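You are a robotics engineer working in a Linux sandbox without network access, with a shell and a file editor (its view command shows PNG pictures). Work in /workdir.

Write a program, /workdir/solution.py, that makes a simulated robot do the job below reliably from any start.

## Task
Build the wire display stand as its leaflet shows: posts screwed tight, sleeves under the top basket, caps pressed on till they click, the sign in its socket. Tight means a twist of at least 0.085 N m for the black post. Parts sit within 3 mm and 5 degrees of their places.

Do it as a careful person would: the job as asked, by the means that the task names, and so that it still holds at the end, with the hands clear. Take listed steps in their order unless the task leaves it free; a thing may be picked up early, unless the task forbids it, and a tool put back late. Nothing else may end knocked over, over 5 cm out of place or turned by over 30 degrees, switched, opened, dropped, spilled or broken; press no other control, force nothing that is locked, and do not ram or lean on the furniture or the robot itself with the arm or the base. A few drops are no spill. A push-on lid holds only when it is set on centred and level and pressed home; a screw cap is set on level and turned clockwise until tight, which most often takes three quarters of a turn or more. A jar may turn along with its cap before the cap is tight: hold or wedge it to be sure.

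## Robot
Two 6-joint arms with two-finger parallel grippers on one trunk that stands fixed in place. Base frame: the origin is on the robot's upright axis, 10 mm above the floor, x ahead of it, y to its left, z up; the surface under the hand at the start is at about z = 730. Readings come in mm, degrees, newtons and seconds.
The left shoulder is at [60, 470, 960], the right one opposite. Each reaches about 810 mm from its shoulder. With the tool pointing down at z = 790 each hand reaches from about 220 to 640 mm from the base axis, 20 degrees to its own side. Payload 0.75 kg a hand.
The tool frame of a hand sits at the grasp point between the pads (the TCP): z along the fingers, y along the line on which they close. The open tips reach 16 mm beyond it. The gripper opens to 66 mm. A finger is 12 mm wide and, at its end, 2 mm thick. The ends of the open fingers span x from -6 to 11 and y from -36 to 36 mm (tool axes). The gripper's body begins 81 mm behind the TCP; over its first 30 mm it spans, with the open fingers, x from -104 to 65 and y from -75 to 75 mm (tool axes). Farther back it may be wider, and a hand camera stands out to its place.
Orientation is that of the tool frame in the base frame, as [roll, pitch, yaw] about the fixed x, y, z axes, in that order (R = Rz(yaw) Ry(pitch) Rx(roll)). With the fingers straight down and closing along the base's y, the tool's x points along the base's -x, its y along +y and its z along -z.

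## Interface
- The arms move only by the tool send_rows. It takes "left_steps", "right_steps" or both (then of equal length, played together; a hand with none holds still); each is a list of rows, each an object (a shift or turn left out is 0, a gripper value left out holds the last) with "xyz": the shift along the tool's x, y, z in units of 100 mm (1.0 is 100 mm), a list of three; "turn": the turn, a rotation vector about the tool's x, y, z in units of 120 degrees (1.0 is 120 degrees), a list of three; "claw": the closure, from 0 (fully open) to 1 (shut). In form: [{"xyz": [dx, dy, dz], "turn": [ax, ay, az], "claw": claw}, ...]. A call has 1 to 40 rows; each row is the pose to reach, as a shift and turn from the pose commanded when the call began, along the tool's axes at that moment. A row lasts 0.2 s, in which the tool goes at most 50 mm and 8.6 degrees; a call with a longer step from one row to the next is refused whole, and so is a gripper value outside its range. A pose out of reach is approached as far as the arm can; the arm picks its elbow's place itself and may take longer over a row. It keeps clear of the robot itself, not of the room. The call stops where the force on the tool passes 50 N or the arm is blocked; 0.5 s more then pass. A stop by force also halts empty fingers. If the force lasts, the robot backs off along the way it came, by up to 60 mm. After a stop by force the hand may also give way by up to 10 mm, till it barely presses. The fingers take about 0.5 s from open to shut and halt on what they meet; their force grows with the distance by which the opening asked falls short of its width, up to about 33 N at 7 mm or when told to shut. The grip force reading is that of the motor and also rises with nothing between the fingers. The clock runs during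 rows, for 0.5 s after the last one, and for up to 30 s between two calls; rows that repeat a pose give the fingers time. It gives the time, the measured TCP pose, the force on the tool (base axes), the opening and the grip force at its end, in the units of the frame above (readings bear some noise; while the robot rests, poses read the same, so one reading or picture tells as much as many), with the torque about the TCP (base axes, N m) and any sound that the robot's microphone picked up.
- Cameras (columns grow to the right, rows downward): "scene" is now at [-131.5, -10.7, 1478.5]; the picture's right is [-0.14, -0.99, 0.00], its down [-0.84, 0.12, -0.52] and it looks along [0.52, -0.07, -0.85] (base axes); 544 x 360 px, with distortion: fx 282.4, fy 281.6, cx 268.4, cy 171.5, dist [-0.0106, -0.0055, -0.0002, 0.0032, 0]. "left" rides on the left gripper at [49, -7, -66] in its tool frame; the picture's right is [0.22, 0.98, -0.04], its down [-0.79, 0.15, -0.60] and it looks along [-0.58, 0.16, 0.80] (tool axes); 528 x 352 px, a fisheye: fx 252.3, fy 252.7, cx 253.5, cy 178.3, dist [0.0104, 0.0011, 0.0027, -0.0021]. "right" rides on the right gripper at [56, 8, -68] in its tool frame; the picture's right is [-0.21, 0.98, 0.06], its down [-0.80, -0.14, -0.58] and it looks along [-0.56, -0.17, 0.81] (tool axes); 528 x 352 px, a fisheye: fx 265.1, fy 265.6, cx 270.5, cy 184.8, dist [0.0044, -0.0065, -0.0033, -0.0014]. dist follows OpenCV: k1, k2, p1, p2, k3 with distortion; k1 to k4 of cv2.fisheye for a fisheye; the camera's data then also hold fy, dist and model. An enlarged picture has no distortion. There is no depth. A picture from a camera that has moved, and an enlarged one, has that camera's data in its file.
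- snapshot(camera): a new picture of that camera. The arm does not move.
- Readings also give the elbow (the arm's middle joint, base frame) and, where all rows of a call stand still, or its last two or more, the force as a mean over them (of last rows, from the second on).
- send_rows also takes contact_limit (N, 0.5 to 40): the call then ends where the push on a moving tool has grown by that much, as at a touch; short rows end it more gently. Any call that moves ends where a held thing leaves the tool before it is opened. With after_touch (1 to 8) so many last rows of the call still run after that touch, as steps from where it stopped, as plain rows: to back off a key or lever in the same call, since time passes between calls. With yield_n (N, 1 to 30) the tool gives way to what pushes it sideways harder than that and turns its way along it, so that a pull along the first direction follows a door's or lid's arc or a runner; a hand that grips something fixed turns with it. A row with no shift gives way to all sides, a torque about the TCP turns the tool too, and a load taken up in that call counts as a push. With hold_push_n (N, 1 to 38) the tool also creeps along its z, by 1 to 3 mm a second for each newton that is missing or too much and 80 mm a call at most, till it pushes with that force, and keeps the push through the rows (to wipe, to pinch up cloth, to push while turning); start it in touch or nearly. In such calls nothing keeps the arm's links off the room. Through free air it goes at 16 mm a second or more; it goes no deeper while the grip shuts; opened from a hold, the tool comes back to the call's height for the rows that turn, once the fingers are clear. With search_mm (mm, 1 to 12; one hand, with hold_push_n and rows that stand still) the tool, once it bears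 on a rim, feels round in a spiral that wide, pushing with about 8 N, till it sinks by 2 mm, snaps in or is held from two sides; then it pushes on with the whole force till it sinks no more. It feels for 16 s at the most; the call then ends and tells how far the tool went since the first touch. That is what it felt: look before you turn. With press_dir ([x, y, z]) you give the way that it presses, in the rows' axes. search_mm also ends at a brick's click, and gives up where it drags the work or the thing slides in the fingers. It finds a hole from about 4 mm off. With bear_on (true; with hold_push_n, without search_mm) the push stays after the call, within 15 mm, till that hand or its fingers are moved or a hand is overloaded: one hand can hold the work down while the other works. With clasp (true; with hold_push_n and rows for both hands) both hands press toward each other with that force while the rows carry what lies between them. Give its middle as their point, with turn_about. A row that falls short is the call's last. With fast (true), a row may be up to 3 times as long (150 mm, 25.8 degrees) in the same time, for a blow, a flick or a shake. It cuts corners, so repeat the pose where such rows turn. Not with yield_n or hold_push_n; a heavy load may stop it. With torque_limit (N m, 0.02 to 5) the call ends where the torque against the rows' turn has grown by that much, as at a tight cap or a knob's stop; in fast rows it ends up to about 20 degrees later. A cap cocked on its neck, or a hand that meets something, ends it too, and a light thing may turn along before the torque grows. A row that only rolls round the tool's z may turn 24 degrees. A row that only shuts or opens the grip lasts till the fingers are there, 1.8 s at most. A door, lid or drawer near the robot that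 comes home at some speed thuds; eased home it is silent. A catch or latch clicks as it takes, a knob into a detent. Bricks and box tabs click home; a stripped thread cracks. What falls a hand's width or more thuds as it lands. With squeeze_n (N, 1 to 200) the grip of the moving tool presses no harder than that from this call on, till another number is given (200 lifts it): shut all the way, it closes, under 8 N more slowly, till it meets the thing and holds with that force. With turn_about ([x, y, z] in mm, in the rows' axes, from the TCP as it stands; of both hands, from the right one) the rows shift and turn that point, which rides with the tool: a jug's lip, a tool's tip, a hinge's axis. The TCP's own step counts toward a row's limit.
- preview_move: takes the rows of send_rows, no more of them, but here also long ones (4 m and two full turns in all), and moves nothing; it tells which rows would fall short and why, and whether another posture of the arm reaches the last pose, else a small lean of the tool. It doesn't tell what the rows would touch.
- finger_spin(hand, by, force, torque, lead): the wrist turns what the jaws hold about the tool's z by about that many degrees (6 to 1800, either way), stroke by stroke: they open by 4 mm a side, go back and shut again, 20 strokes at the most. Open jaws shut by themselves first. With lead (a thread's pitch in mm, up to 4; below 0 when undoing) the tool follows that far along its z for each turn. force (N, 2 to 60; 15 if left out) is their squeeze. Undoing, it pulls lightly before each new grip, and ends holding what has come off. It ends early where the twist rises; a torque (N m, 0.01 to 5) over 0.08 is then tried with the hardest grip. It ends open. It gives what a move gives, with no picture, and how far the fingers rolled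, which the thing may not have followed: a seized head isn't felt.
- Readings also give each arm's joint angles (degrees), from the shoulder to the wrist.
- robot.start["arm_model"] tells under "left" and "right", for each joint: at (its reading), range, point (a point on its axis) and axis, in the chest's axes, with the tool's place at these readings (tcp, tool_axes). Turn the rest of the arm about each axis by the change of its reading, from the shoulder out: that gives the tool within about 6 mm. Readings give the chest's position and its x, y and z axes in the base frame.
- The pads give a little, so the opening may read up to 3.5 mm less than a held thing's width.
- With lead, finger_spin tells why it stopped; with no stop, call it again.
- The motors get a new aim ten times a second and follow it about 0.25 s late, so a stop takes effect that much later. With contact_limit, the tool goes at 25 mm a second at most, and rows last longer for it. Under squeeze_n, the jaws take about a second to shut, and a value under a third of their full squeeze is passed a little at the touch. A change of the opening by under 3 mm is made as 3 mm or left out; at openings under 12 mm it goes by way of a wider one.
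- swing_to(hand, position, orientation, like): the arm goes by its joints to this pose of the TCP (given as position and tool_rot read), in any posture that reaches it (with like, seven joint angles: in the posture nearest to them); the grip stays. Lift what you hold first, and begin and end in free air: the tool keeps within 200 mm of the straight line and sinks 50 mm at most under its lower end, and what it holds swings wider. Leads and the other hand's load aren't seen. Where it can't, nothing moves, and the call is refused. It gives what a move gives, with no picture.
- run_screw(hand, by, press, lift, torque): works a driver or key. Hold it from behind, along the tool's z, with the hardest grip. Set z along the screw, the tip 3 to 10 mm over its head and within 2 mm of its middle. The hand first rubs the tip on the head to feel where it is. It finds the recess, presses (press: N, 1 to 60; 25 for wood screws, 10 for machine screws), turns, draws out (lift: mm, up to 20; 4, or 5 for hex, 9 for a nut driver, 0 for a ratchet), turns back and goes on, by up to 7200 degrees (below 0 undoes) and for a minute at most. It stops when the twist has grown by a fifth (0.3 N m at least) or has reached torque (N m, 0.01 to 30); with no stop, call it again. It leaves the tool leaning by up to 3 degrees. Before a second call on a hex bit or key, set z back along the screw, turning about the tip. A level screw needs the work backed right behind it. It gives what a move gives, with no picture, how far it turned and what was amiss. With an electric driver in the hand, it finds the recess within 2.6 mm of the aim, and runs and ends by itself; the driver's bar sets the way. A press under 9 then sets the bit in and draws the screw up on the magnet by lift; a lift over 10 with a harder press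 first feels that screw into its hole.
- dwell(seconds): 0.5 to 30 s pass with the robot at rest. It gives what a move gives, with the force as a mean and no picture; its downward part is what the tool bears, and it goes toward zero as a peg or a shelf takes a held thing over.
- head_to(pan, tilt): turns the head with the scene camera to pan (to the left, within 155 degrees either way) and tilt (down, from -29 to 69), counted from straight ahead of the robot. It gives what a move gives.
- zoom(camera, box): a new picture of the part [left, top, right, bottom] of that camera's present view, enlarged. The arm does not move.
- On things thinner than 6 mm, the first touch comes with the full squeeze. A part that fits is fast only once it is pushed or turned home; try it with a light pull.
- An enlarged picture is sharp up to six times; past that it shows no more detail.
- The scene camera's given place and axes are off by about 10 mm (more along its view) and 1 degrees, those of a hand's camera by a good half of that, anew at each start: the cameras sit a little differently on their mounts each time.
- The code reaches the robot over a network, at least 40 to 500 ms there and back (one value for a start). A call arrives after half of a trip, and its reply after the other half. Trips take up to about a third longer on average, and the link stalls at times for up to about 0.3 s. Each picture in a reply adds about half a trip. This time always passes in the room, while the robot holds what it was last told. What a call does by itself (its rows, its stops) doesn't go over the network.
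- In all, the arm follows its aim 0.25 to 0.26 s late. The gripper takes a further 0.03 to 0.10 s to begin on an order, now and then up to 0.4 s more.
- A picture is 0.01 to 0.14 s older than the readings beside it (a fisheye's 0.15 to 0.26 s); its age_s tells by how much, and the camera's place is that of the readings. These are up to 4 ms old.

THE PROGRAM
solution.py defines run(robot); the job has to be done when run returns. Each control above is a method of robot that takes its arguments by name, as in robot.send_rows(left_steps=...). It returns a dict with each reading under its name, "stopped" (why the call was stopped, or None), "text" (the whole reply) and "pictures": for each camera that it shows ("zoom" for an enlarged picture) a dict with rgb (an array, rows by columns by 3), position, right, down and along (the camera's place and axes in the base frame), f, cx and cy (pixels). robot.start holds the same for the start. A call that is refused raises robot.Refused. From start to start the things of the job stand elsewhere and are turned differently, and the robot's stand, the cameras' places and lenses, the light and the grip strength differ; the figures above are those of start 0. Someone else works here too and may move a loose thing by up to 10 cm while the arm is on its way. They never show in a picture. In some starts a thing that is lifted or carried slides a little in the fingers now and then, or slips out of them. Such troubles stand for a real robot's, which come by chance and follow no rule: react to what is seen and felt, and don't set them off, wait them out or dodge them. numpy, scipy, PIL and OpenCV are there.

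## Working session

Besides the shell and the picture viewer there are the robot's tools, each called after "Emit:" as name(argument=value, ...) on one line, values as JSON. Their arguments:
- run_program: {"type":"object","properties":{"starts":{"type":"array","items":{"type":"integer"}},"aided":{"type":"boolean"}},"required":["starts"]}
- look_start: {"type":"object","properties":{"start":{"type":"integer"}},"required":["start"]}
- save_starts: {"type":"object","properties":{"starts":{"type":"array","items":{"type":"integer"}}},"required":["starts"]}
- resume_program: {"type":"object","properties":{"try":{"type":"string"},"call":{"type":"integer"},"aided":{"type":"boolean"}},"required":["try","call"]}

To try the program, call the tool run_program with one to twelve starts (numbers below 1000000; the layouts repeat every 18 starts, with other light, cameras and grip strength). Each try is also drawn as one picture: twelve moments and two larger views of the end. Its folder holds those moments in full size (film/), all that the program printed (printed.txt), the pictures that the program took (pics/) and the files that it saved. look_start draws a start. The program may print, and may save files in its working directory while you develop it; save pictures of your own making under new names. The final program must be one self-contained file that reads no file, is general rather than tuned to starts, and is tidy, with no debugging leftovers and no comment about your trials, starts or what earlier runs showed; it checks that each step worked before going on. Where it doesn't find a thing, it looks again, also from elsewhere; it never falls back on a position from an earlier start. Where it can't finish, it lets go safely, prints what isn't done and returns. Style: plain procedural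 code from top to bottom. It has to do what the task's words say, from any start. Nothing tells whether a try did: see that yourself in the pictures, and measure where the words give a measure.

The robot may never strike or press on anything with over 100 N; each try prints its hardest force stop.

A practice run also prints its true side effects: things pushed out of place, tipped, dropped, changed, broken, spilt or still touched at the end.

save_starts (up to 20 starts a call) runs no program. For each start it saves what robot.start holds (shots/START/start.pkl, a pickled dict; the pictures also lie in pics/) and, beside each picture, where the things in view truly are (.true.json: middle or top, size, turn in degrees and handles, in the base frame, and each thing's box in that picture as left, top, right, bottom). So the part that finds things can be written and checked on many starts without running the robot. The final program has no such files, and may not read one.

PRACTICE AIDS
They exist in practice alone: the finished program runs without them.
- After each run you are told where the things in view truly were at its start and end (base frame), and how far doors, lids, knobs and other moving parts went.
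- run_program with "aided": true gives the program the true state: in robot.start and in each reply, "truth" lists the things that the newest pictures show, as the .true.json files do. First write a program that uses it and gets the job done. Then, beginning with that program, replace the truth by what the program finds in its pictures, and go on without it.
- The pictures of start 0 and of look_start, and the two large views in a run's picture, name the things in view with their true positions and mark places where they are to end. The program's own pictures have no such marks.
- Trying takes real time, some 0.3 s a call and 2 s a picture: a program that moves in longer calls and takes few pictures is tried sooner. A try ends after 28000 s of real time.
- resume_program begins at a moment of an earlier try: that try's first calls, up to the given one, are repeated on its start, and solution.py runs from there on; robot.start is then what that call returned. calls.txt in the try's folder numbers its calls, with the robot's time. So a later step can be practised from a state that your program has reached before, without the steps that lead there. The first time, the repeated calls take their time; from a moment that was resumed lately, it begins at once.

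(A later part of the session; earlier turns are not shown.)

```bash
cd /workdir && cat src/steps.py
```

```text
# ---------------------------------------------------------------- finding things again

def find_shelf(job, shelf, reach):
    """Search for a shelf round the place where it was; the basket may also have come down askew. Tells whether it was found."""
    hand, kind, state, rods = nearer_hand(job, shelf), shelf["kind"], shelf["state"], rods_of(job, shelf["kind"])
    heights = job["table"] + np.array([0, 20, 40]) if state == "lost" else shelf["pose"][2, 3:]
    levels = pose(rot_z(yaw_of(shelf["pose"])), np.outer(heights, UP) + shelf["pose"][:3, 3] * [1, 1, 0])
    set_grip(job, hand, FULL_OPENING)
    face(job, hand, levels[0, :3, 3], 1.5 * reach + np.array([220, 260, 310]), things=job["things"])
    pic = take_picture(job, hand, around(levels[0], 130 + reach, 130 + reach, 0))
    others = [job["base"]] if kind == "basket" else in_state([job["basket"]], "held")
    hidden, levels = covered_by(job, pic, others * (state != "parked")), inverse(pic["pose"]) @ levels
    fits = [fit_shelf(job, pic, kind, search_level(pic, rods, level, some, 15 + some / 4, hidden), (3, 2, 1.5, 1.5), hidden, 0.15)
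            for level in levels for some in (12, reach)]
    if kind == "basket" and state != "parked":
        x, y, turn = grid(*[np.arange(-reach, reach + 1, 8)] * 2, np.arange(-36, 37, 6)).T
        guesses = np.vstack(levels[:, None] @ pose(rot_z(turn), np.stack([x, y, 0 * x], -1)))
        frames = [fit["pose"] for fit in fits] + [search_shelf(pic, rods, guesses, hidden, (6, 5, 4, 3, 2.5, 2, 1.5))]
        fits += [fit_shelf(job, pic, kind, frame, hidden=hidden) for frame in frames]
    fit = max(fits, key=lambda fit: fit["share"])
    frame, former = pic["pose"] @ fit["pose"], shelf["pose"]
    note(job, "shelf", kind, fit["share"], pose_gap(frame, shelf["pose"]))  #dev
    if fit["share"] < 0.35:
        return False
    set_pose(job, shelf, frame if kind == "basket" else pose(rot_z(yaw_of(frame)), [*frame[:2, 3], job["table"]]))
    shelf["doubt"] = doubt_of(1.0, 3.0) if kind == "basket" else doubt_of((0.3, 0.3, 1.0), (3, 3, 1.5))
    seen = look(job, [hand], [shelf], outer_points(job, shelf))[0]
    if not seen:
        set_pose(job, shelf, former)
    elif kind == "basket":
        on_base = inverse(job["base"]["pose"]) @ shelf["pose"]
        shelf["state"] = "parked" if length(on_base[:2, 3]) < 70 and on_base[2, 3] > 30 and tilt_of(on_base) < 5 else "loose"
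    return seen


def resting_poses(job, part):
    """The ways in which a part may stand or lie where it is."""
    frame = part["pose"]
    centre = outer_points(job, part).mean(0)
    rots = [frame[:3, :3]]
    if part["kind"] == "sleeve" and part["state"] != "loose":
        return seat(job, "sleeve", part["corner"]) @ shift(np.outer(np.arange(0, ENTRY["sleeve"], 10), UP))
    if part["kind"] == "sign" and part["state"] == "loose":
        slide, tip = np.vstack([grid(np.arange(-30, 31, 10), (0,)), grid((-20, 0, 20), (-38, -19, 19, 38))]).T
        return frame @ pose(rot_y(tip), np.outer(slide, [1, 0, 0]) + PLATE_FOOT * UP) @ shift(-PLATE_FOOT * UP)
    if part["kind"] == "post" and tilt_of(frame) > 45:
        rots.append(frame[:3, :3] @ rot_x(180.0))
    if part["kind"] in ("sleeve", "cap") and part["state"] == "loose":
        rots = [np.eye(3), rot_x(180.0), *rot_z(np.arange(0, 360, 30)) @ rot_x(90.0 + 9 * (part["kind"] == "sleeve"))]
    return pose(np.array(rots), centre) @ shift(-apply(inverse(frame), centre))


def identify(job, part):
    """Look closely at a part's place from two sides, and find how it stands or lies. If it is not there, it is lost."""
    hand, state, frames, points = nearer_hand(job, part), part["state"], resting_poses(job, part), outer_points(job, part)
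    set_grip(job, hand, FULL_OPENING)
    cameras, pics, choices = [], [], []
    for _ in range(2):
        cameras.append(face(job, hand, points.mean(0), close_distances(points), cameras, [part]))
        pics.append(take_picture(job, hand, points))
    part["state"] = "lost"
    for frame in frames:
        middle = shift(-apply(inverse(frame), points.mean(0)))
        first = measure(job, pics[0], dict(part, pose=frame), doubt_of(3.0 if abs(frame[2, 2]) > 0.7 else 9.0, 4.0, middle))
        second = measure(job, pics[1], dict(part, pose=first["pose"]), doubt_of(3.0, 2.5, middle))
        choices.append((np.mean([fit["share"] * (fit["count"] > 20) for fit in (first, second)]) + 0.02 * frame[2, 2], second["pose"]))
    share, frame = max(choices, key=lambda choice: choice[0])
    note(job, "identify", part["kind"], np.array([choice[0] for choice in choices]), frame[:3, 3], tilt_of(frame))  #dev
    if share > (0.6 if part["kind"] in ("sleeve", "cap") else 0.45):
        part.update(state=state, pose=frame, doubt=doubt_of(2.0, 1.5))
        observe(job, pics, [part])


def search_table(job):
    """Survey the table anew, and have a close look at each part that turns up in a new place."""
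    sure = [(part["kind"], part["pose"]) for part in in_state(things_of(job, *WANTED), "loose")]
    last_seen = np.mean([part["pose"][:2, 3] for part in in_state(job["things"], "lost")], axis=0)
    places = np.vstack([places_to_see(job), np.clip(last_seen + grid((-50, 50), (-50, 50)), (330, job["corner"][1, 3] + 60), (680, 500))])
    views, cameras, ruled_out = [], [], {kind: [] for kind in WANTED}
    for turn in range(6):
        if turn % 2 == 0:
            draw_back(job)
            job["surveyed"] = False
            views += look_over(job, places, cameras)
            job["surveyed"] = True
        read_views(job, views, ruled_out)
        for part in in_state(things_of(job, *WANTED), "loose"):
            same = [frame for kind, frame in sure if kind == part["kind"] and length(frame[:3, 3] - part["pose"][:3, 3]) < 5]
            if same:
                part["pose"] = same[0]
                continue
            identify(job, part)
            if part["state"] == "lost":
                ruled_out[part["kind"]].append(part["pose"])
            else:
                sure.append((part["kind"], part["pose"]))
        if not in_state(job["things"], "lost"):
            return
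    raise Trouble("the %s is nowhere to be seen" % in_state(job["things"], "lost")[0]["kind"])


def draw_back(job):
    """Bring both hands clear of the work. They keep what they carry, and let go of all else."""
    for hand in HANDS:
        thing = job[hand]["load"]
        job[hand]["push"] = 0.0
        if thing:
            set_grip(job, hand, 0.0)
        if thing is job["base"]:
            let_go(job, hand, "loose")
        elif thing and not is_gripping(job, hand, thing["kind"]):
            let_go(job, hand, "lost")
        elif not thing and job[hand]["asked"] <= LOOSE_HOLD:
            set_grip(job, hand, job[hand]["width"] + 12)
    for hand in sorted(HANDS, key=lambda hand: bool(job[hand]["load"])):
        for _ in range(3):
            if clearance(job, hand, true_joints(job, hand), hand_balls(job, hand), obstacles(job)) < 7:
                rise(job, hand, 22.0)
        park(job, hand)


def recover(job):
    """After a step has gone wrong, draw back and see how things stand now."""
    job["surveyed"] = job["begun"]
    draw_back(job)
    if not job["begun"]:
        return
    for shelf in [job["base"]] + in_state([job["basket"]], "loose", "parked", "lost"):
        if not find_shelf(job, shelf, 120):
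            raise Trouble("the %s is nowhere to be seen" % shelf["kind"])
    part = job["at hand"]
    if part["kind"] in WANTED and part["state"] == "lost" and part["corner"] is not None:
        part.update(state="placed", pose=seat(job, part["kind"], part["corner"]))
    if part["kind"] in WANTED and part["state"] in ("loose", "placed", "seated"):
        identify(job, part)
    if in_state(job["things"], "lost"):
        empty_hands(job)
        search_table(job)


# ---------------------------------------------------------------- the steps of the job

def check_parts(job):
    """Have a closer look at the sign, which the hands pass closely, and at the small parts that showed but faintly."""
    for part in in_state(things_of(job, "sign", "sleeve", "cap"), "loose"):
        if part["kind"] == "sign" or part["likeness"] < 0.7:
            identify(job, part)
    if in_state(job["things"], "lost"):
        search_table(job)


def make_room(job):
    """Choose the work place. If the posts' holder leaves none, push its near end a little aside."""
    if choose_work_place(job):
        return
    if not job.get("made room"):
        posts = sorted(things_of(job, "post"), key=lambda post: post["pose"][0, 3])
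        drag_by(job, posts[1], 48 * unit(np.cross(UP, posts[-1]["pose"][:3, 3] - posts[0]["pose"][:3, 3])))
        job["made room"] = True
        park(job, "left")
        for post in posts:
            post["state"] = "lost"
        search_table(job)
    if not choose_work_place(job):
        raise Trouble("there is no place for the base where the hands reach all its corners")


def relay(job, thing, plan):
    if plan["cost"] == np.inf:
        raise Trouble("no hand can move the %s as it has to" % thing["kind"])
    take(job, plan["hand"], thing, plan["tool"])
    put(job, plan["hand"], plan["spot"])


def park_basket(job):
    """The basket lies where the hands reach best, so it is laid across the base, clear of the studs, till its turn comes."""
    base, basket = job["base"], job["basket"]
    empty_hands(job)
    for _ in range(3):
        studs = placed_balls(base["pose"], np.insert(CORNERS + UP * STUD_FOOT, 3, 0.0, axis=1) * job["scale"])
        if basket["state"] == "parked" and ball_gaps(studs, thing_prisms(job, "basket", basket["pose"])).min() > 25:
            job["parking"] = inverse(base["pose"]) @ basket["pose"]
            return
        plan = plan_parking(job)
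        job["parking"] = inverse(base["pose"]) @ plan["spot"]
        relay(job, basket, plan)
    raise Trouble("the basket does not stay across the base")


def shift_board(job, way):
    """Slide the board by the sign that stands in it; the parts on it go along."""
    sign = things_of(job, "sign")[0]
    riders = [part for part in in_state(things_of(job, "sleeve", "cap"), "loose") if off_board(job, part["pose"][:3, 3]) < -3]
    locate(job, nearer_hand(job, sign), sign)
    went = drag_by(job, sign, way)
    note(job, "board", way, went)  #dev
    for thing in riders + [job["board"]]:
        thing["pose"] = shift(went) @ thing["pose"]
    for part in riders:
        unsettle(part, 0.0, (4, 4, 0))
    job["board shift"] = job["board shift"] + went


def move_parts(job, reserved, is_in_way):
    """Carry the small parts that are in the way to free spots outside the reserved room."""
    for kind in ("sleeve", "cap"):
        for part, corner, _ in pairings(job, kind):
            if is_in_way(part, ball_gaps(placed_balls(part["pose"], thing_balls(job, kind)), reserved).min()):
                note(job, "move", kind, part["pose"][:3, 3])  #dev
                relay(job, part, plan_relay(job, part, seat_costs(job, kind, corner), reserved + base_lane(job)))


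def base_lane(job):
    """The room that the base needs on its way to its work place."""
    if job["base"]["state"] == "fitted":
        return []
    walk = plan_slide(job, obstacles(job, things_of(job, "base", "basket", "sleeve", "cap")))["walk"]
    return [one for frame in [*walk[::3], job["work"]] for one in thing_prisms(job, "basket", frame)]


def taking_cost(job, part, later=False):
    prisms = later_obstacles(job, part["kind"], [part]) if later else obstacles(job, [part])
    return least_costs(job, part["kind"], part["pose"], prisms).min()


def is_covered(job, part):
    """Whether the sign, with the board in its own place, keeps the hands from a part behind it."""
    sign = things_of(job, "sign")[0]
    frame = shift(-job["board shift"]) @ sign["pose"]
    prisms = obstacles(job, [part, sign]) + thing_prisms(job, "sign", frame)
    return 0 < part["pose"][0, 3] - frame[0, 3] < 130 and least_costs(job, part["kind"], part["pose"], prisms).min() > 2 * RELAY_COST


def uncover_parts(job):
    """Draw the board forward till the parts behind the sign can be taken out, and push it back."""
    empty_hands(job)
    sign, board = things_of(job, "sign")[0], job["board"]
    way = -42 * unit(sign["pose"][:3, 1] * [1, 1, 0] * np.sign(sign["pose"][0, 1]))
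    for _ in range(3):
        covered = [part for part in in_state(things_of(job, "sleeve", "cap"), "loose") if is_covered(job, part)]
        if not covered:
            break
        lane = [box_in(shift(step) @ board["pose"], (0, 0), board["boxes"][0][1], 0, 0, 12) for step in (way, -job["board shift"])]
        if length(job["board shift"]) < 60 and max(taking_cost(job, part) for part in covered) > 2 * RELAY_COST:
            move_parts(job, lane, lambda part, gap: gap < 0 and off_board(job, part["pose"][:3, 3]) > -3
                       and off_board(job, part["pose"][:3, 3] - way) < off_board(job, part["pose"][:3, 3]) - 2)
            shift_board(job, way)
        else:
            move_parts(job, lane, lambda part, gap: any(part is one for one in covered))
    if job["board shift"].any():
        shift_board(job, -job["board shift"])
        job["board shift"] = ORIGIN


def drag_base(job):
    """Draw the base toward its work place by one corner; at that reach it is too heavy to lift."""
    base, basket = job["base"], job["basket"]
    plan = plan_slide(job, obstacles(job, [base, basket]))
    note(job, "walk", plan["hand"], plan["cost"], len(plan["walk"]) // 13, pose_gap(plan["path"][-1], plan["path"][0]), 180 - tilt_of(plan["tool"]))  #dev
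    if plan["cost"] == np.inf:
        raise Trouble("the base cannot be slid to its work place")
    hand = plan["hand"]
    take_hold(job, hand, base, plan["tool"])
    joints = [true_joints(job, hand)]
    for tool in plan["path"][1:] @ inverse(base["held"]):
        tool[2, 3] = true_tool(job, hand)[2, 3] + 1.0
        joints += straight_joints(hand, joints[-1], tool, 6.0)
    if not follow(job, hand, joints[1:], learn=False):
        raise Trouble("the base is stuck")
    lead = np.zeros(3)
    for _ in range(4):
        missing = pose_gap(tool, true_tool(job, hand), pads_of("base"))[:3] * [1, 1, 0]
        if length(missing) > 2.5:
            lead += unit(missing) * min(length(missing), 5.0)
            glide(job, hand, shift(lead) @ tool, 4.0, learn=False)
    note(job, "dragged", hand, job[hand]["width"], lead, missing)  #dev
    let_go(job, hand, "loose")
    rise(job, hand, LIFT["base"])
    if not (find_shelf(job, base, 48) and find_shelf(job, basket, 48)):
        raise Trouble("the base is not where it was slid to")
    note(job, "slid", pose_gap(plan["path"][-1], base["pose"]), off_work_place(job, base["pose"]), pose_gap(base["pose"] @ job["parking"], basket["pose"]))  #dev


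def slide_base(job):
    """Clear the base's way and bring it to its work place, in as many goes as it takes."""
    base = job["base"]
    for go in range(10):
        park_basket(job)
        if off_work_place(job, base["pose"]) < 6 + 1.5 * go and upright_costs(job, base["pose"]).min(0).max() < np.inf:
            base["state"], job["work"] = "fitted", base["pose"]
            return
        move_parts(job, base_lane(job), lambda part, gap: gap < 8 or taking_cost(job, part, True) > taking_cost(job, part) + RELAY_COST)
        drag_base(job)
    raise Trouble("the base does not come to its work place")


def lay_out_parts(job):
    """Move the small parts that could not be carried to the stand from where they are."""
    empty_hands(job)
    for kind in ("sleeve", "cap"):
        for part, corner, cost in pairings(job, kind):
            if cost > 1.5 * RELAY_COST:
                plan = plan_relay(job, part, seat_costs(job, kind, corner))
                note(job, "lay out", kind, corner, cost, plan["cost"])  #dev
                if plan["cost"] < cost - 2:
                    relay(job, part, plan)


def fetch(job, kind, corner):
    """Get a part for this corner in hand, by way of a spot on the table if need be; one that sits askew there comes first."""
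    parts = things_of(job, kind)
    astray = [part for part in in_state(parts, "loose") if length(pose_gap(part["pose"], seat(job, kind, corner))[:2]) < 15]
    thing = (astray + parts)[0]
    if kind in ROUND and not astray:
        thing = next(part for part, paired, _ in pairings(job, kind) if paired == corner)
    job["at hand"] = thing
    if kind == "sign":
        locate(job, nearer_hand(job, thing), thing)
    onward = seat_costs(job, kind, corner if kind in ROUND else None)
    for _ in range(3):
        plan = plan_fetch(job, thing, onward, obstacles(job, [thing]), kind == "sign")
        note(job, "fetch", kind, corner, plan["hand"], plan["cost"], 180 - tilt_of(plan["tool"]))  #dev
        if plan["cost"] < np.inf:
            take(job, plan["hand"], thing, plan["tool"])
            return
        if kind in ("sleeve", "cap") and is_covered(job, thing):
            uncover_parts(job)
        elif kind in ROUND:
            relay(job, thing, plan_relay(job, thing, onward))
    raise Trouble("no hand can bring the %s to the stand" % kind)


def loaded_hand(job):
    return next(hand for hand in HANDS if job[hand]["load"])


def fit_part(job, kind, corner=0):
    """Bring a part to its seat and make it fast, going on from wherever an earlier attempt has left it."""
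    parts = things_of(job, kind)
    if kind in ROUND and job["attempt"] % 2 == 0:
        empty_hands(job)
    if not in_state(parts, "held", "placed", "seated"):
        fetch(job, kind, corner)
        mark(job, "has-%s%d" % (kind, corner))  #dev
    if in_state(parts, "held"):
        if kind == "sign" and leaving_costs(job, loaded_hand(job), seat(job, kind), ENTRY[kind] + LOOK_GAP, obstacles(job))[1].min() > 15:
            pass_on(job, loaded_hand(job), seat_costs(job, kind))
        insert(job, loaded_hand(job), corner)
        mark(job, "on-%s%d" % (kind, corner))  #dev
    thing = in_state(parts, "placed", "seated")[0]
    if thing["state"] == "placed" and not is_on_seat(job, thing, 3.5 * (kind in ("post", "cap", "sign"))):
        thing["state"] = "loose"
        raise Trouble("the %s has not come onto its seat" % kind)
    thing["state"] = "seated"
    if kind == "post":
        screw_in(job, thing)
    if kind == "cap":
        press_home(job, thing)
    if kind == "sign" and overhang(job, thing) > MOST_OVERHANG:
        set_upright(job, thing)
    if not is_on_seat(job, thing):
        raise Trouble("the %s does not sit right" % kind)
    thing.update(state="fitted", pose=seat(job, kind, corner) if kind in ROUND else thing["pose"])
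```

```bash
cd /workdir && sed -n 1,330p src/skills.py
```

```text
# ---------------------------------------------------------------- measuring things close to the hands

def set_pose(job, thing, frame):
    """Note a thing's new pose; the parts that are on the base go along with it."""
    if thing is job["base"]:
        for part in job["things"]:
            if part["state"] in ("parked", "placed", "seated", "fitted") and part is not thing:
                part["pose"] = frame @ inverse(thing["pose"]) @ part["pose"]
        if thing["state"] == "fitted":
            job["work"] = frame
    thing["pose"] = frame


def unsettle(thing, degrees, millimetres, about=None):
    """Allow for a thing having turned and shifted a little, in its own axes or in the given ones."""
    thing["doubt"] = thing["doubt"] + doubt_of(degrees, millimetres, np.eye(4) if about is None else inverse(about) @ thing["pose"])


def is_good(fit):
    return fit["share"] > 0.42 and fit["count"] > 20


def fits_of(job, pics, thing):
    """Fit a thing to each picture. If one of them shows it badly, see whether it has slipped or been pushed."""
    tries = []
    if thing["state"] == "held":
        about = thing["pose"] @ inverse(thing["held"])
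        sway, give = {"basket": (0.7, 4.0), "sign": (0.1, 0.3)}.get(thing["kind"], (0.7, 1.2))
        levels = ((sway, 0.7, sway), 0.6), ((give, 5, give), (3, 0.7, 3)), ((give, 14, give), (8, 0.7, 8))
    else:
        about, levels = pics[0]["tool"], ((0.08, 0.5), (0.8, 2.5))
    for degrees, millimetres in levels:
        unsettle(thing, degrees, millimetres, about)
        if tries and thing["kind"] in WANTED and thing["state"] != "held":
            unsettle(thing, 8.0 if thing["kind"] in ("sleeve", "cap") else 2.0, 1.0)
        fits = [measure(job, pic, thing, thing["doubt"] + (j > 0) * doubt_of(0.25, 1.2, inverse(pic["pose"]) @ thing["pose"]))
                for j, pic in enumerate(pics)]
        tries.append((sum(fit["share"] for fit in fits) - 0.12 * len(tries), fits, thing["doubt"]))
        if all(fit["share"] > 0.95 - 0.2 * len(tries) or not fit["count"] for fit in fits) and any(map(is_good, fits)):
            break
    _, fits, thing["doubt"] = max(tries, key=lambda one: one[0])
    return fits


def observe(job, pics, things):
    """Fit things to pictures; all cameras but the first may be a little off. Tells which things were seen."""
    cameras = [np.linalg.inv(doubt_of(0.25, 1.2)) * (1 if j else 1e4) for j in range(len(pics))]
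    fits = [fits_of(job, pics, thing) for thing in things]
    normal = block_diag(*[np.linalg.inv(thing["doubt"]) for thing in things], *cameras)
    pull, seen = np.zeros(len(normal)), np.zeros(len(things), bool)
    for j, pic in enumerate(pics):
        for i, thing in enumerate(things):
            frame, fit = inverse(pic["pose"]) @ thing["pose"], fits[i][j]
            change = inverse(thing["pose"]) @ fit["pose"]
            note(job, "  fit", pic["n"], thing["kind"], fit["share"], int(fit["count"]), vector_of(change[:3, :3]), change[:3, 3])  #dev
            if is_good(fit):
                slopes = np.zeros((6, len(normal)))
                slopes[:, 6 * i:][:, :6], slopes[:, 6 * (len(things) + j):][:, :6] = np.eye(6), -motion_in(frame)
                depth = np.append(ORIGIN, inverse(frame)[:3, 3]) * (0.015 if thing["kind"] in ("sleeve", "cap") else 0.004)
                told = np.linalg.inv(4 * np.linalg.inv(fit["told"] + 1e-4 * np.eye(6)) + doubt_of(0.03, 0.1) + np.outer(depth, depth))
                normal += slopes.T @ told @ slopes
                error = np.append(vector_of(change[:3, :3]), change[:3, 3])
                pull += slopes.T @ told @ error
                seen[i] |= fit["sure"]
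    doubt = np.linalg.inv(normal)
    frames = [thing["pose"] @ pose(rot_of(step[:3]), step[3:]) for thing, step in zip(things, (doubt @ pull).reshape(-1, 6))]
    for thing, frame in zip(things, frames):
        set_pose(job, thing, frame)
    for i, thing in enumerate(things):
        thing.update(pose=frames[i] if seen[i] else thing["pose"], doubt=doubt[6 * i:, 6 * i:][:6, :6])
        for hand in HANDS:
            if job[hand]["load"] is thing:
                thing["held"] = inverse(true_tool(job, hand)) @ thing["pose"]
    return seen


def carried(job, hand):
    """What a hand holds, with its pose brought up to date."""
    thing = job[hand]["load"]
    if thing:
        thing["pose"] = true_tool(job, hand) @ thing["held"]
    return thing


def look(job, hands, things, points):
    """Measure things in new pictures, enlarged round the given points; one that is missed may have moved with the others."""
    pics = [take_picture(job, hand, points) for hand in hands]
    for hand in HANDS:
        carried(job, hand)
    seen = observe(job, pics, things)
    return observe(job, pics, things) if seen.any() and not seen.all() else seen


def close_distances(points):
    return np.array([130, 170, 220, 300]) + length(np.ptp(points, axis=0)) / 3


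def inspect(job, hand, things, cameras):
    """Measure some things from a place that is not yet in the list of cameras. Tells whether all were seen."""
    points = np.vstack([outer_points(job, thing) for thing in things])
    set_grip(job, hand, FULL_OPENING)
    cameras.append(face(job, hand, points.mean(0), close_distances(points), cameras, things))
    return look(job, [hand], things, points).all()


def locate(job, hand, part):
    """Measure a loose part from two sides; the sign may have slid along its slot."""
    cameras = []
    unsettle(part, 2.5, (20 if part["kind"] == "sign" else 3, 3, 1))
    if not sum(inspect(job, hand, [part], cameras) for _ in range(2)):
        raise Trouble("the %s is not where it was" % part["kind"])


def around(frame, *half):
    return apply(frame, grid(*[(-size, size) for size in half]))


# ---------------------------------------------------------------- taking things and setting them down

THICKNESS = {"post": 15.9, "sleeve": 21.2, "cap": 21.6, "sign": 4.0, "base": 15.6, "basket": 3.6}


def is_gripping(job, hand, kind):
    return job[hand]["width"] > max(THICKNESS[kind] * job["scale"] - 4, 2.4 if kind == "basket" else 1.0)


def check_grip(job, hand):
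    kind = job[hand]["load"]["kind"]
    if not is_gripping(job, hand, kind):
        raise Trouble("the %s has slipped from the %s hand" % (kind, hand))


def slide_to(job, hand, tool, step=5.0):
    if not glide(job, hand, tool, step):
        raise Trouble("the %s hand was stopped" % hand)


def leaned(hand, tool, degrees):
    """The tool's pose with the fingers turned outward, which lets the arm reach farther."""
    outward = rot_z(bearing(hand, tool[:3, 3]))
    return pose(outward @ rot_y(-degrees) @ outward.T @ tool[:3, :3], tool[:3, 3])


def pose_above(job, hand, tool, least):
    """The tool's pose lifted as far as is easy, and about by the given height at least; it leans if the arm is too short."""
    lean, extra = grid((0, 6, 12, 18, 26), (30, 20, 10, 0, -5, -10)).T
    tools = shift(np.outer(least + extra, UP)) @ leaned(hand, tool, lean)
    q = joints_for(hand, tools)
    if np.isnan(q).all():
        raise Trouble("the %s hand cannot reach far enough" % hand)
    easy = (q[:, 2] > 30) & (free_room(job, hand, q, hand_balls(job, hand), obstacles(job)) > 6)
    return tools[np.argmax((easy | (extra <= 0)) & ~np.isnan(q[:, 0]))]


def come_above(job, hand, tool, least):
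    travel(job, hand, joints_for(hand, pose_above(job, hand, tool, least)))


def rise(job, hand, least):
    """Lift a hand straight up from its work, leaning it a little if it must."""
    tool = true_tool(job, hand)
    try:
        goal = pose_above(job, hand, tool, least)
    except Trouble:
        goal = shift(least * UP) @ tool
    slide_to(job, hand, goal, 6.0)


def is_screened(job, hand, thing, tool):
    """Whether the sign hides a thing from the camera of a hand that is about to come down on it."""
    camera = apply(shift(LIFT[thing["kind"]] * UP) @ tool @ job[hand]["mount"], ORIGIN)
    sight = np.insert(np.linspace(camera, outer_points(job, thing).mean(0), 20), 3, np.linspace(2, 10, 20), axis=1)
    return thing["kind"] in ROUND and ball_gaps(sight, thing_prisms(job, "sign", things_of(job, "sign")[0]["pose"])).min() < 0


def close_in(job, hand, thing, tool, lift):
    """Bring open fingers down round a thing, looking on the way. Returns the tool's pose, fitted to the thing."""
    pads = pads_of(thing["kind"])
    spot, planned = apply(inverse(thing["pose"]) @ tool, pads), thing["pose"]
    any_turn_fits = thing["kind"] in ROUND and abs(planned[2, 2]) > 0.7
    in_sight = thing["kind"] != "sign" and not is_screened(job, hand, thing, tool)
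    come_above(job, hand, tool, lift)
    for height in (0.9 * LIFT[thing["kind"]], 0.0):
        if not look(job, [hand], [thing], outer_points(job, thing))[0] and not height and in_sight:
            raise Trouble("the %s is not where it was" % thing["kind"])
        turn = rot_z(0.0 if any_turn_fits else pose_gap(thing["pose"], planned)[5])
        goal = pose(turn @ tool[:3, :3], apply(thing["pose"], spot)) @ shift(-pads)
        tips = apply(goal, grid((-3, 8), np.array([-0.5, 0.5]) * OPENING[thing["kind"]], (16,)))
        goal[2, 3] += max(np.max(job["table"] + BOARD_TOP * (off_board(job, tips) < -3) - tips[:, 2]) + 0.5, 0) * (not any_turn_fits)
        if height:
            slide_to(job, hand, shift(height * UP) @ goal)
    settle(job, hand, shift(0.85 * LIFT[thing["kind"]] * UP) @ goal, pads, 2.0, 5.0)
    slide_to(job, hand, goal, 4.0)
    gap = settle(job, hand, goal, pads, 1.2)
    note(job, "close in", thing["kind"], gap)  #dev
    if length(gap * [1, 1, 0.7 if thing["kind"] in ("base", "post") else 1]) > 3.5:
        raise Trouble("the %s hand does not get round the %s" % (hand, thing["kind"]))
    return goal


def grip(job, hand, thing, goal):
    """Shut the fingers on a thing, and note how it should now lie between them."""
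    pads = pads_of(thing["kind"])
    off = (apply(inverse(true_tool(job, hand)) @ goal, pads) - pads) * [1, 0, 1]
    if set_grip(job, hand, 0.0) > THICKNESS[thing["kind"]] * job["scale"] + 3 or not is_gripping(job, hand, thing["kind"]):
        raise Trouble("the %s hand does not get hold of the %s (%.1f mm)" % (hand, thing["kind"], job[hand]["width"]))
    held = shift(off - pads) @ inverse(goal) @ thing["pose"]
    axis, kept = (held[:3, 1], [0, 1, 0]) if thing["kind"] == "sign" else (held[:3, 2], [1, thing["kind"] not in ROUND, 1])
    squared = rot_of(np.degrees(np.cross(axis, unit(axis * kept))))
    thing.update(state="held", held=pose(squared, pads) @ held)
    thing["doubt"] = doubt_of((1.0, 2.0, 1.0), (1.2, 0.7, 1.2), shift(-pads) @ thing["held"])
    job[hand]["load"] = thing
    note(job, "grip", hand, thing["kind"], job[hand]["width"], off)  #dev


def take_hold(job, hand, thing, tool):
    job["at hand"] = thing
    thing.update(home=thing["pose"], corner=None)
    park(job, OTHER[hand])
    if is_screened(job, hand, thing, tool):
        locate(job, hand, thing)
        tool = shift(pose_gap(thing["pose"], thing["home"])[:3]) @ tool
        note(job, "screened", pose_gap(thing["pose"], thing["home"]))  #dev
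    set_grip(job, hand, OPENING[thing["kind"]])
    unsettle(thing, (2.5, 2.5, 1.5) if thing["kind"] in WANTED else (0.5, 0.5, 1.0), (3, 3, 1.5))
    grip(job, hand, thing, close_in(job, hand, thing, tool, lift_of(job, thing["kind"], thing["pose"])))


def take(job, hand, thing, tool):
    """Grip a thing and lift it. The sign is leant toward the board's middle as it comes, else the board may hang on its tongue."""
    lift = lift_of(job, thing["kind"], thing["pose"])
    take_hold(job, hand, thing, tool)
    if thing["kind"] == "sign" and off_board(job, thing["pose"][:3, 3]) < 0 and tilt_of(thing["pose"]) < 15:
        frame = carried(job, hand)["pose"] @ shift(10 * UP)
        side = np.sign(apply(inverse(frame), job["board"]["pose"][:3, 3])[1])
        leant = pose(rot_z(yaw_of(frame)) @ rot_x(-4 * side), frame[:3, 3] + 4 * UP)
        slide_to(job, hand, leant @ inverse(frame) @ true_tool(job, hand), 1.5)
    rise(job, hand, lift)
    check_grip(job, hand)


def let_go(job, hand, state):
    thing = job[hand]["load"]
    set_pose(job, thing, true_tool(job, hand) @ thing["held"])
    thing["state"] = state
    job[hand]["load"] = None
    set_grip(job, hand, OPENING[thing["kind"]])


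def pass_on(job, giver, onward):
    """Hand the load to the other hand."""
    taker, thing = OTHER[giver], job[giver]["load"]
    kind = thing["kind"]
    cost, giving, taking = plan_passing(job, kind, giver, thing["held"][None], onward, obstacles(job))[0]
    if cost == np.inf:
        raise Trouble("the %s cannot be handed over" % kind)
    park(job, taker)
    set_grip(job, taker, OPENING[kind])
    travel(job, giver, joints_for(giver, giving))
    settle(job, giver, giving, within=2.0, height=2.0)
    check_grip(job, giver)
    thing["pose"] = giving @ thing["held"]
    unsettle(thing, 2.5, 2.0, giving)
    goal = close_in(job, taker, thing, taking, LIFT[kind])
    grip(job, taker, thing, goal)
    job[giver]["load"] = None
    set_grip(job, giver, OPENING[kind])
    slide_to(job, giver, shift(LIFT[kind] * UP) @ true_tool(job, giver))
    check_grip(job, taker)


def leaving_costs(job, hand, frames, lift, prisms):
    """The twins of these poses, and the cost of leaving the load at each as the hand holds it."""
    thing = job[hand]["load"]
    twins = (frames[..., None, :, :] @ twins_of(thing["kind"])).reshape(-1, 4, 4)
    return twins, stance_costs(job, hand, thing["kind"], twins, thing["held"], lift - 8, prisms, -3.0)


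def stance_for(job, hand, frames, lift, prisms):
    """The twin of these poses in which the hand can best leave its load."""
    twins, costs = leaving_costs(job, hand, frames, lift, prisms)
    if costs.min(initial=np.inf) == np.inf:
        raise Trouble("the %s hand cannot set the %s down as it holds it" % (hand, job[hand]["load"]["kind"]))
    return twins[np.argmin(costs + variety(job, len(costs)))]


def put(job, hand, spots):
    """Set the load down, the basket on the base and any other on the table, and see where it stands."""
    thing, base = job[hand]["load"], job["base"]
    kind = thing["kind"]
    park(job, OTHER[hand])
    look(job, [hand], [thing], outer_points(job, carried(job, hand)))
    place = inverse(base["pose"]) @ stance_for(job, hand, spots, LIFT[kind], obstacles(job))
    come_above(job, hand, base["pose"] @ place @ inverse(thing["held"]), LIFT[kind])
    check_grip(job, hand)
    things = [thing] + [base] * (kind == "basket")
    unsettle(base, (0.2, 0.2, 0.7), (2, 2, 1))
    if not look(job, [hand], things, outer_points(job, carried(job, hand)))[1:].all() and not job["attempt"]:
        raise Trouble("the base is not where it was")
    spot = base["pose"] @ place
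    tool = spot @ inverse(thing["held"])
    slide_to(job, hand, shift(16 * UP) @ tool)
    settle(job, hand, shift(15 * UP) @ tool, within=2.0, height=4.0, tries=4)
    glide(job, hand, shift(-1.5 * UP) @ tool, 2.5, learn=False)
    let_go(job, hand, "parked" if kind == "basket" else "loose")
    thing.update(pose=spot, doubt=doubt_of((1.0, 1.0, 2.0), (3, 3, 1.5)))
    rise(job, hand, LIFT[kind])
    if not look(job, [hand], [thing], outer_points(job, thing))[0] and kind != "sign":
        raise Trouble("the %s does not stand where it was put" % kind)


def empty_hands(job):
    """Put down what a hand still holds."""
    for hand in HANDS:
        thing = job[hand]["load"]
        if thing and thing["kind"] in ROUND:
            prisms = obstacles(job) + later_obstacles(job, thing["kind"])
            spots, room = table_spots(job, thing["kind"], grid(np.arange(320, 600, 28), np.arange(-400, 460, 28), (0,)), prisms)
            put(job, hand, spots[room > min(25, room.max() - 10)])
        elif thing:
            put(job, hand, job["base"]["pose"] @ job["parking"] if thing is job["basket"] else thing["home"])


def drag_by(job, thing, way):
    """Slide the board or the holder a little along the table, by a part that stands in it. Returns how far that part went."""
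    kind = thing["kind"]
    tools = thing["pose"] @ twins_of(kind)[:, None] @ inverse(holds_of(job, kind)[0])
    costs = np.array([hold_costs(job, hand, kind, thing["pose"], obstacles(job, [thing]))
```

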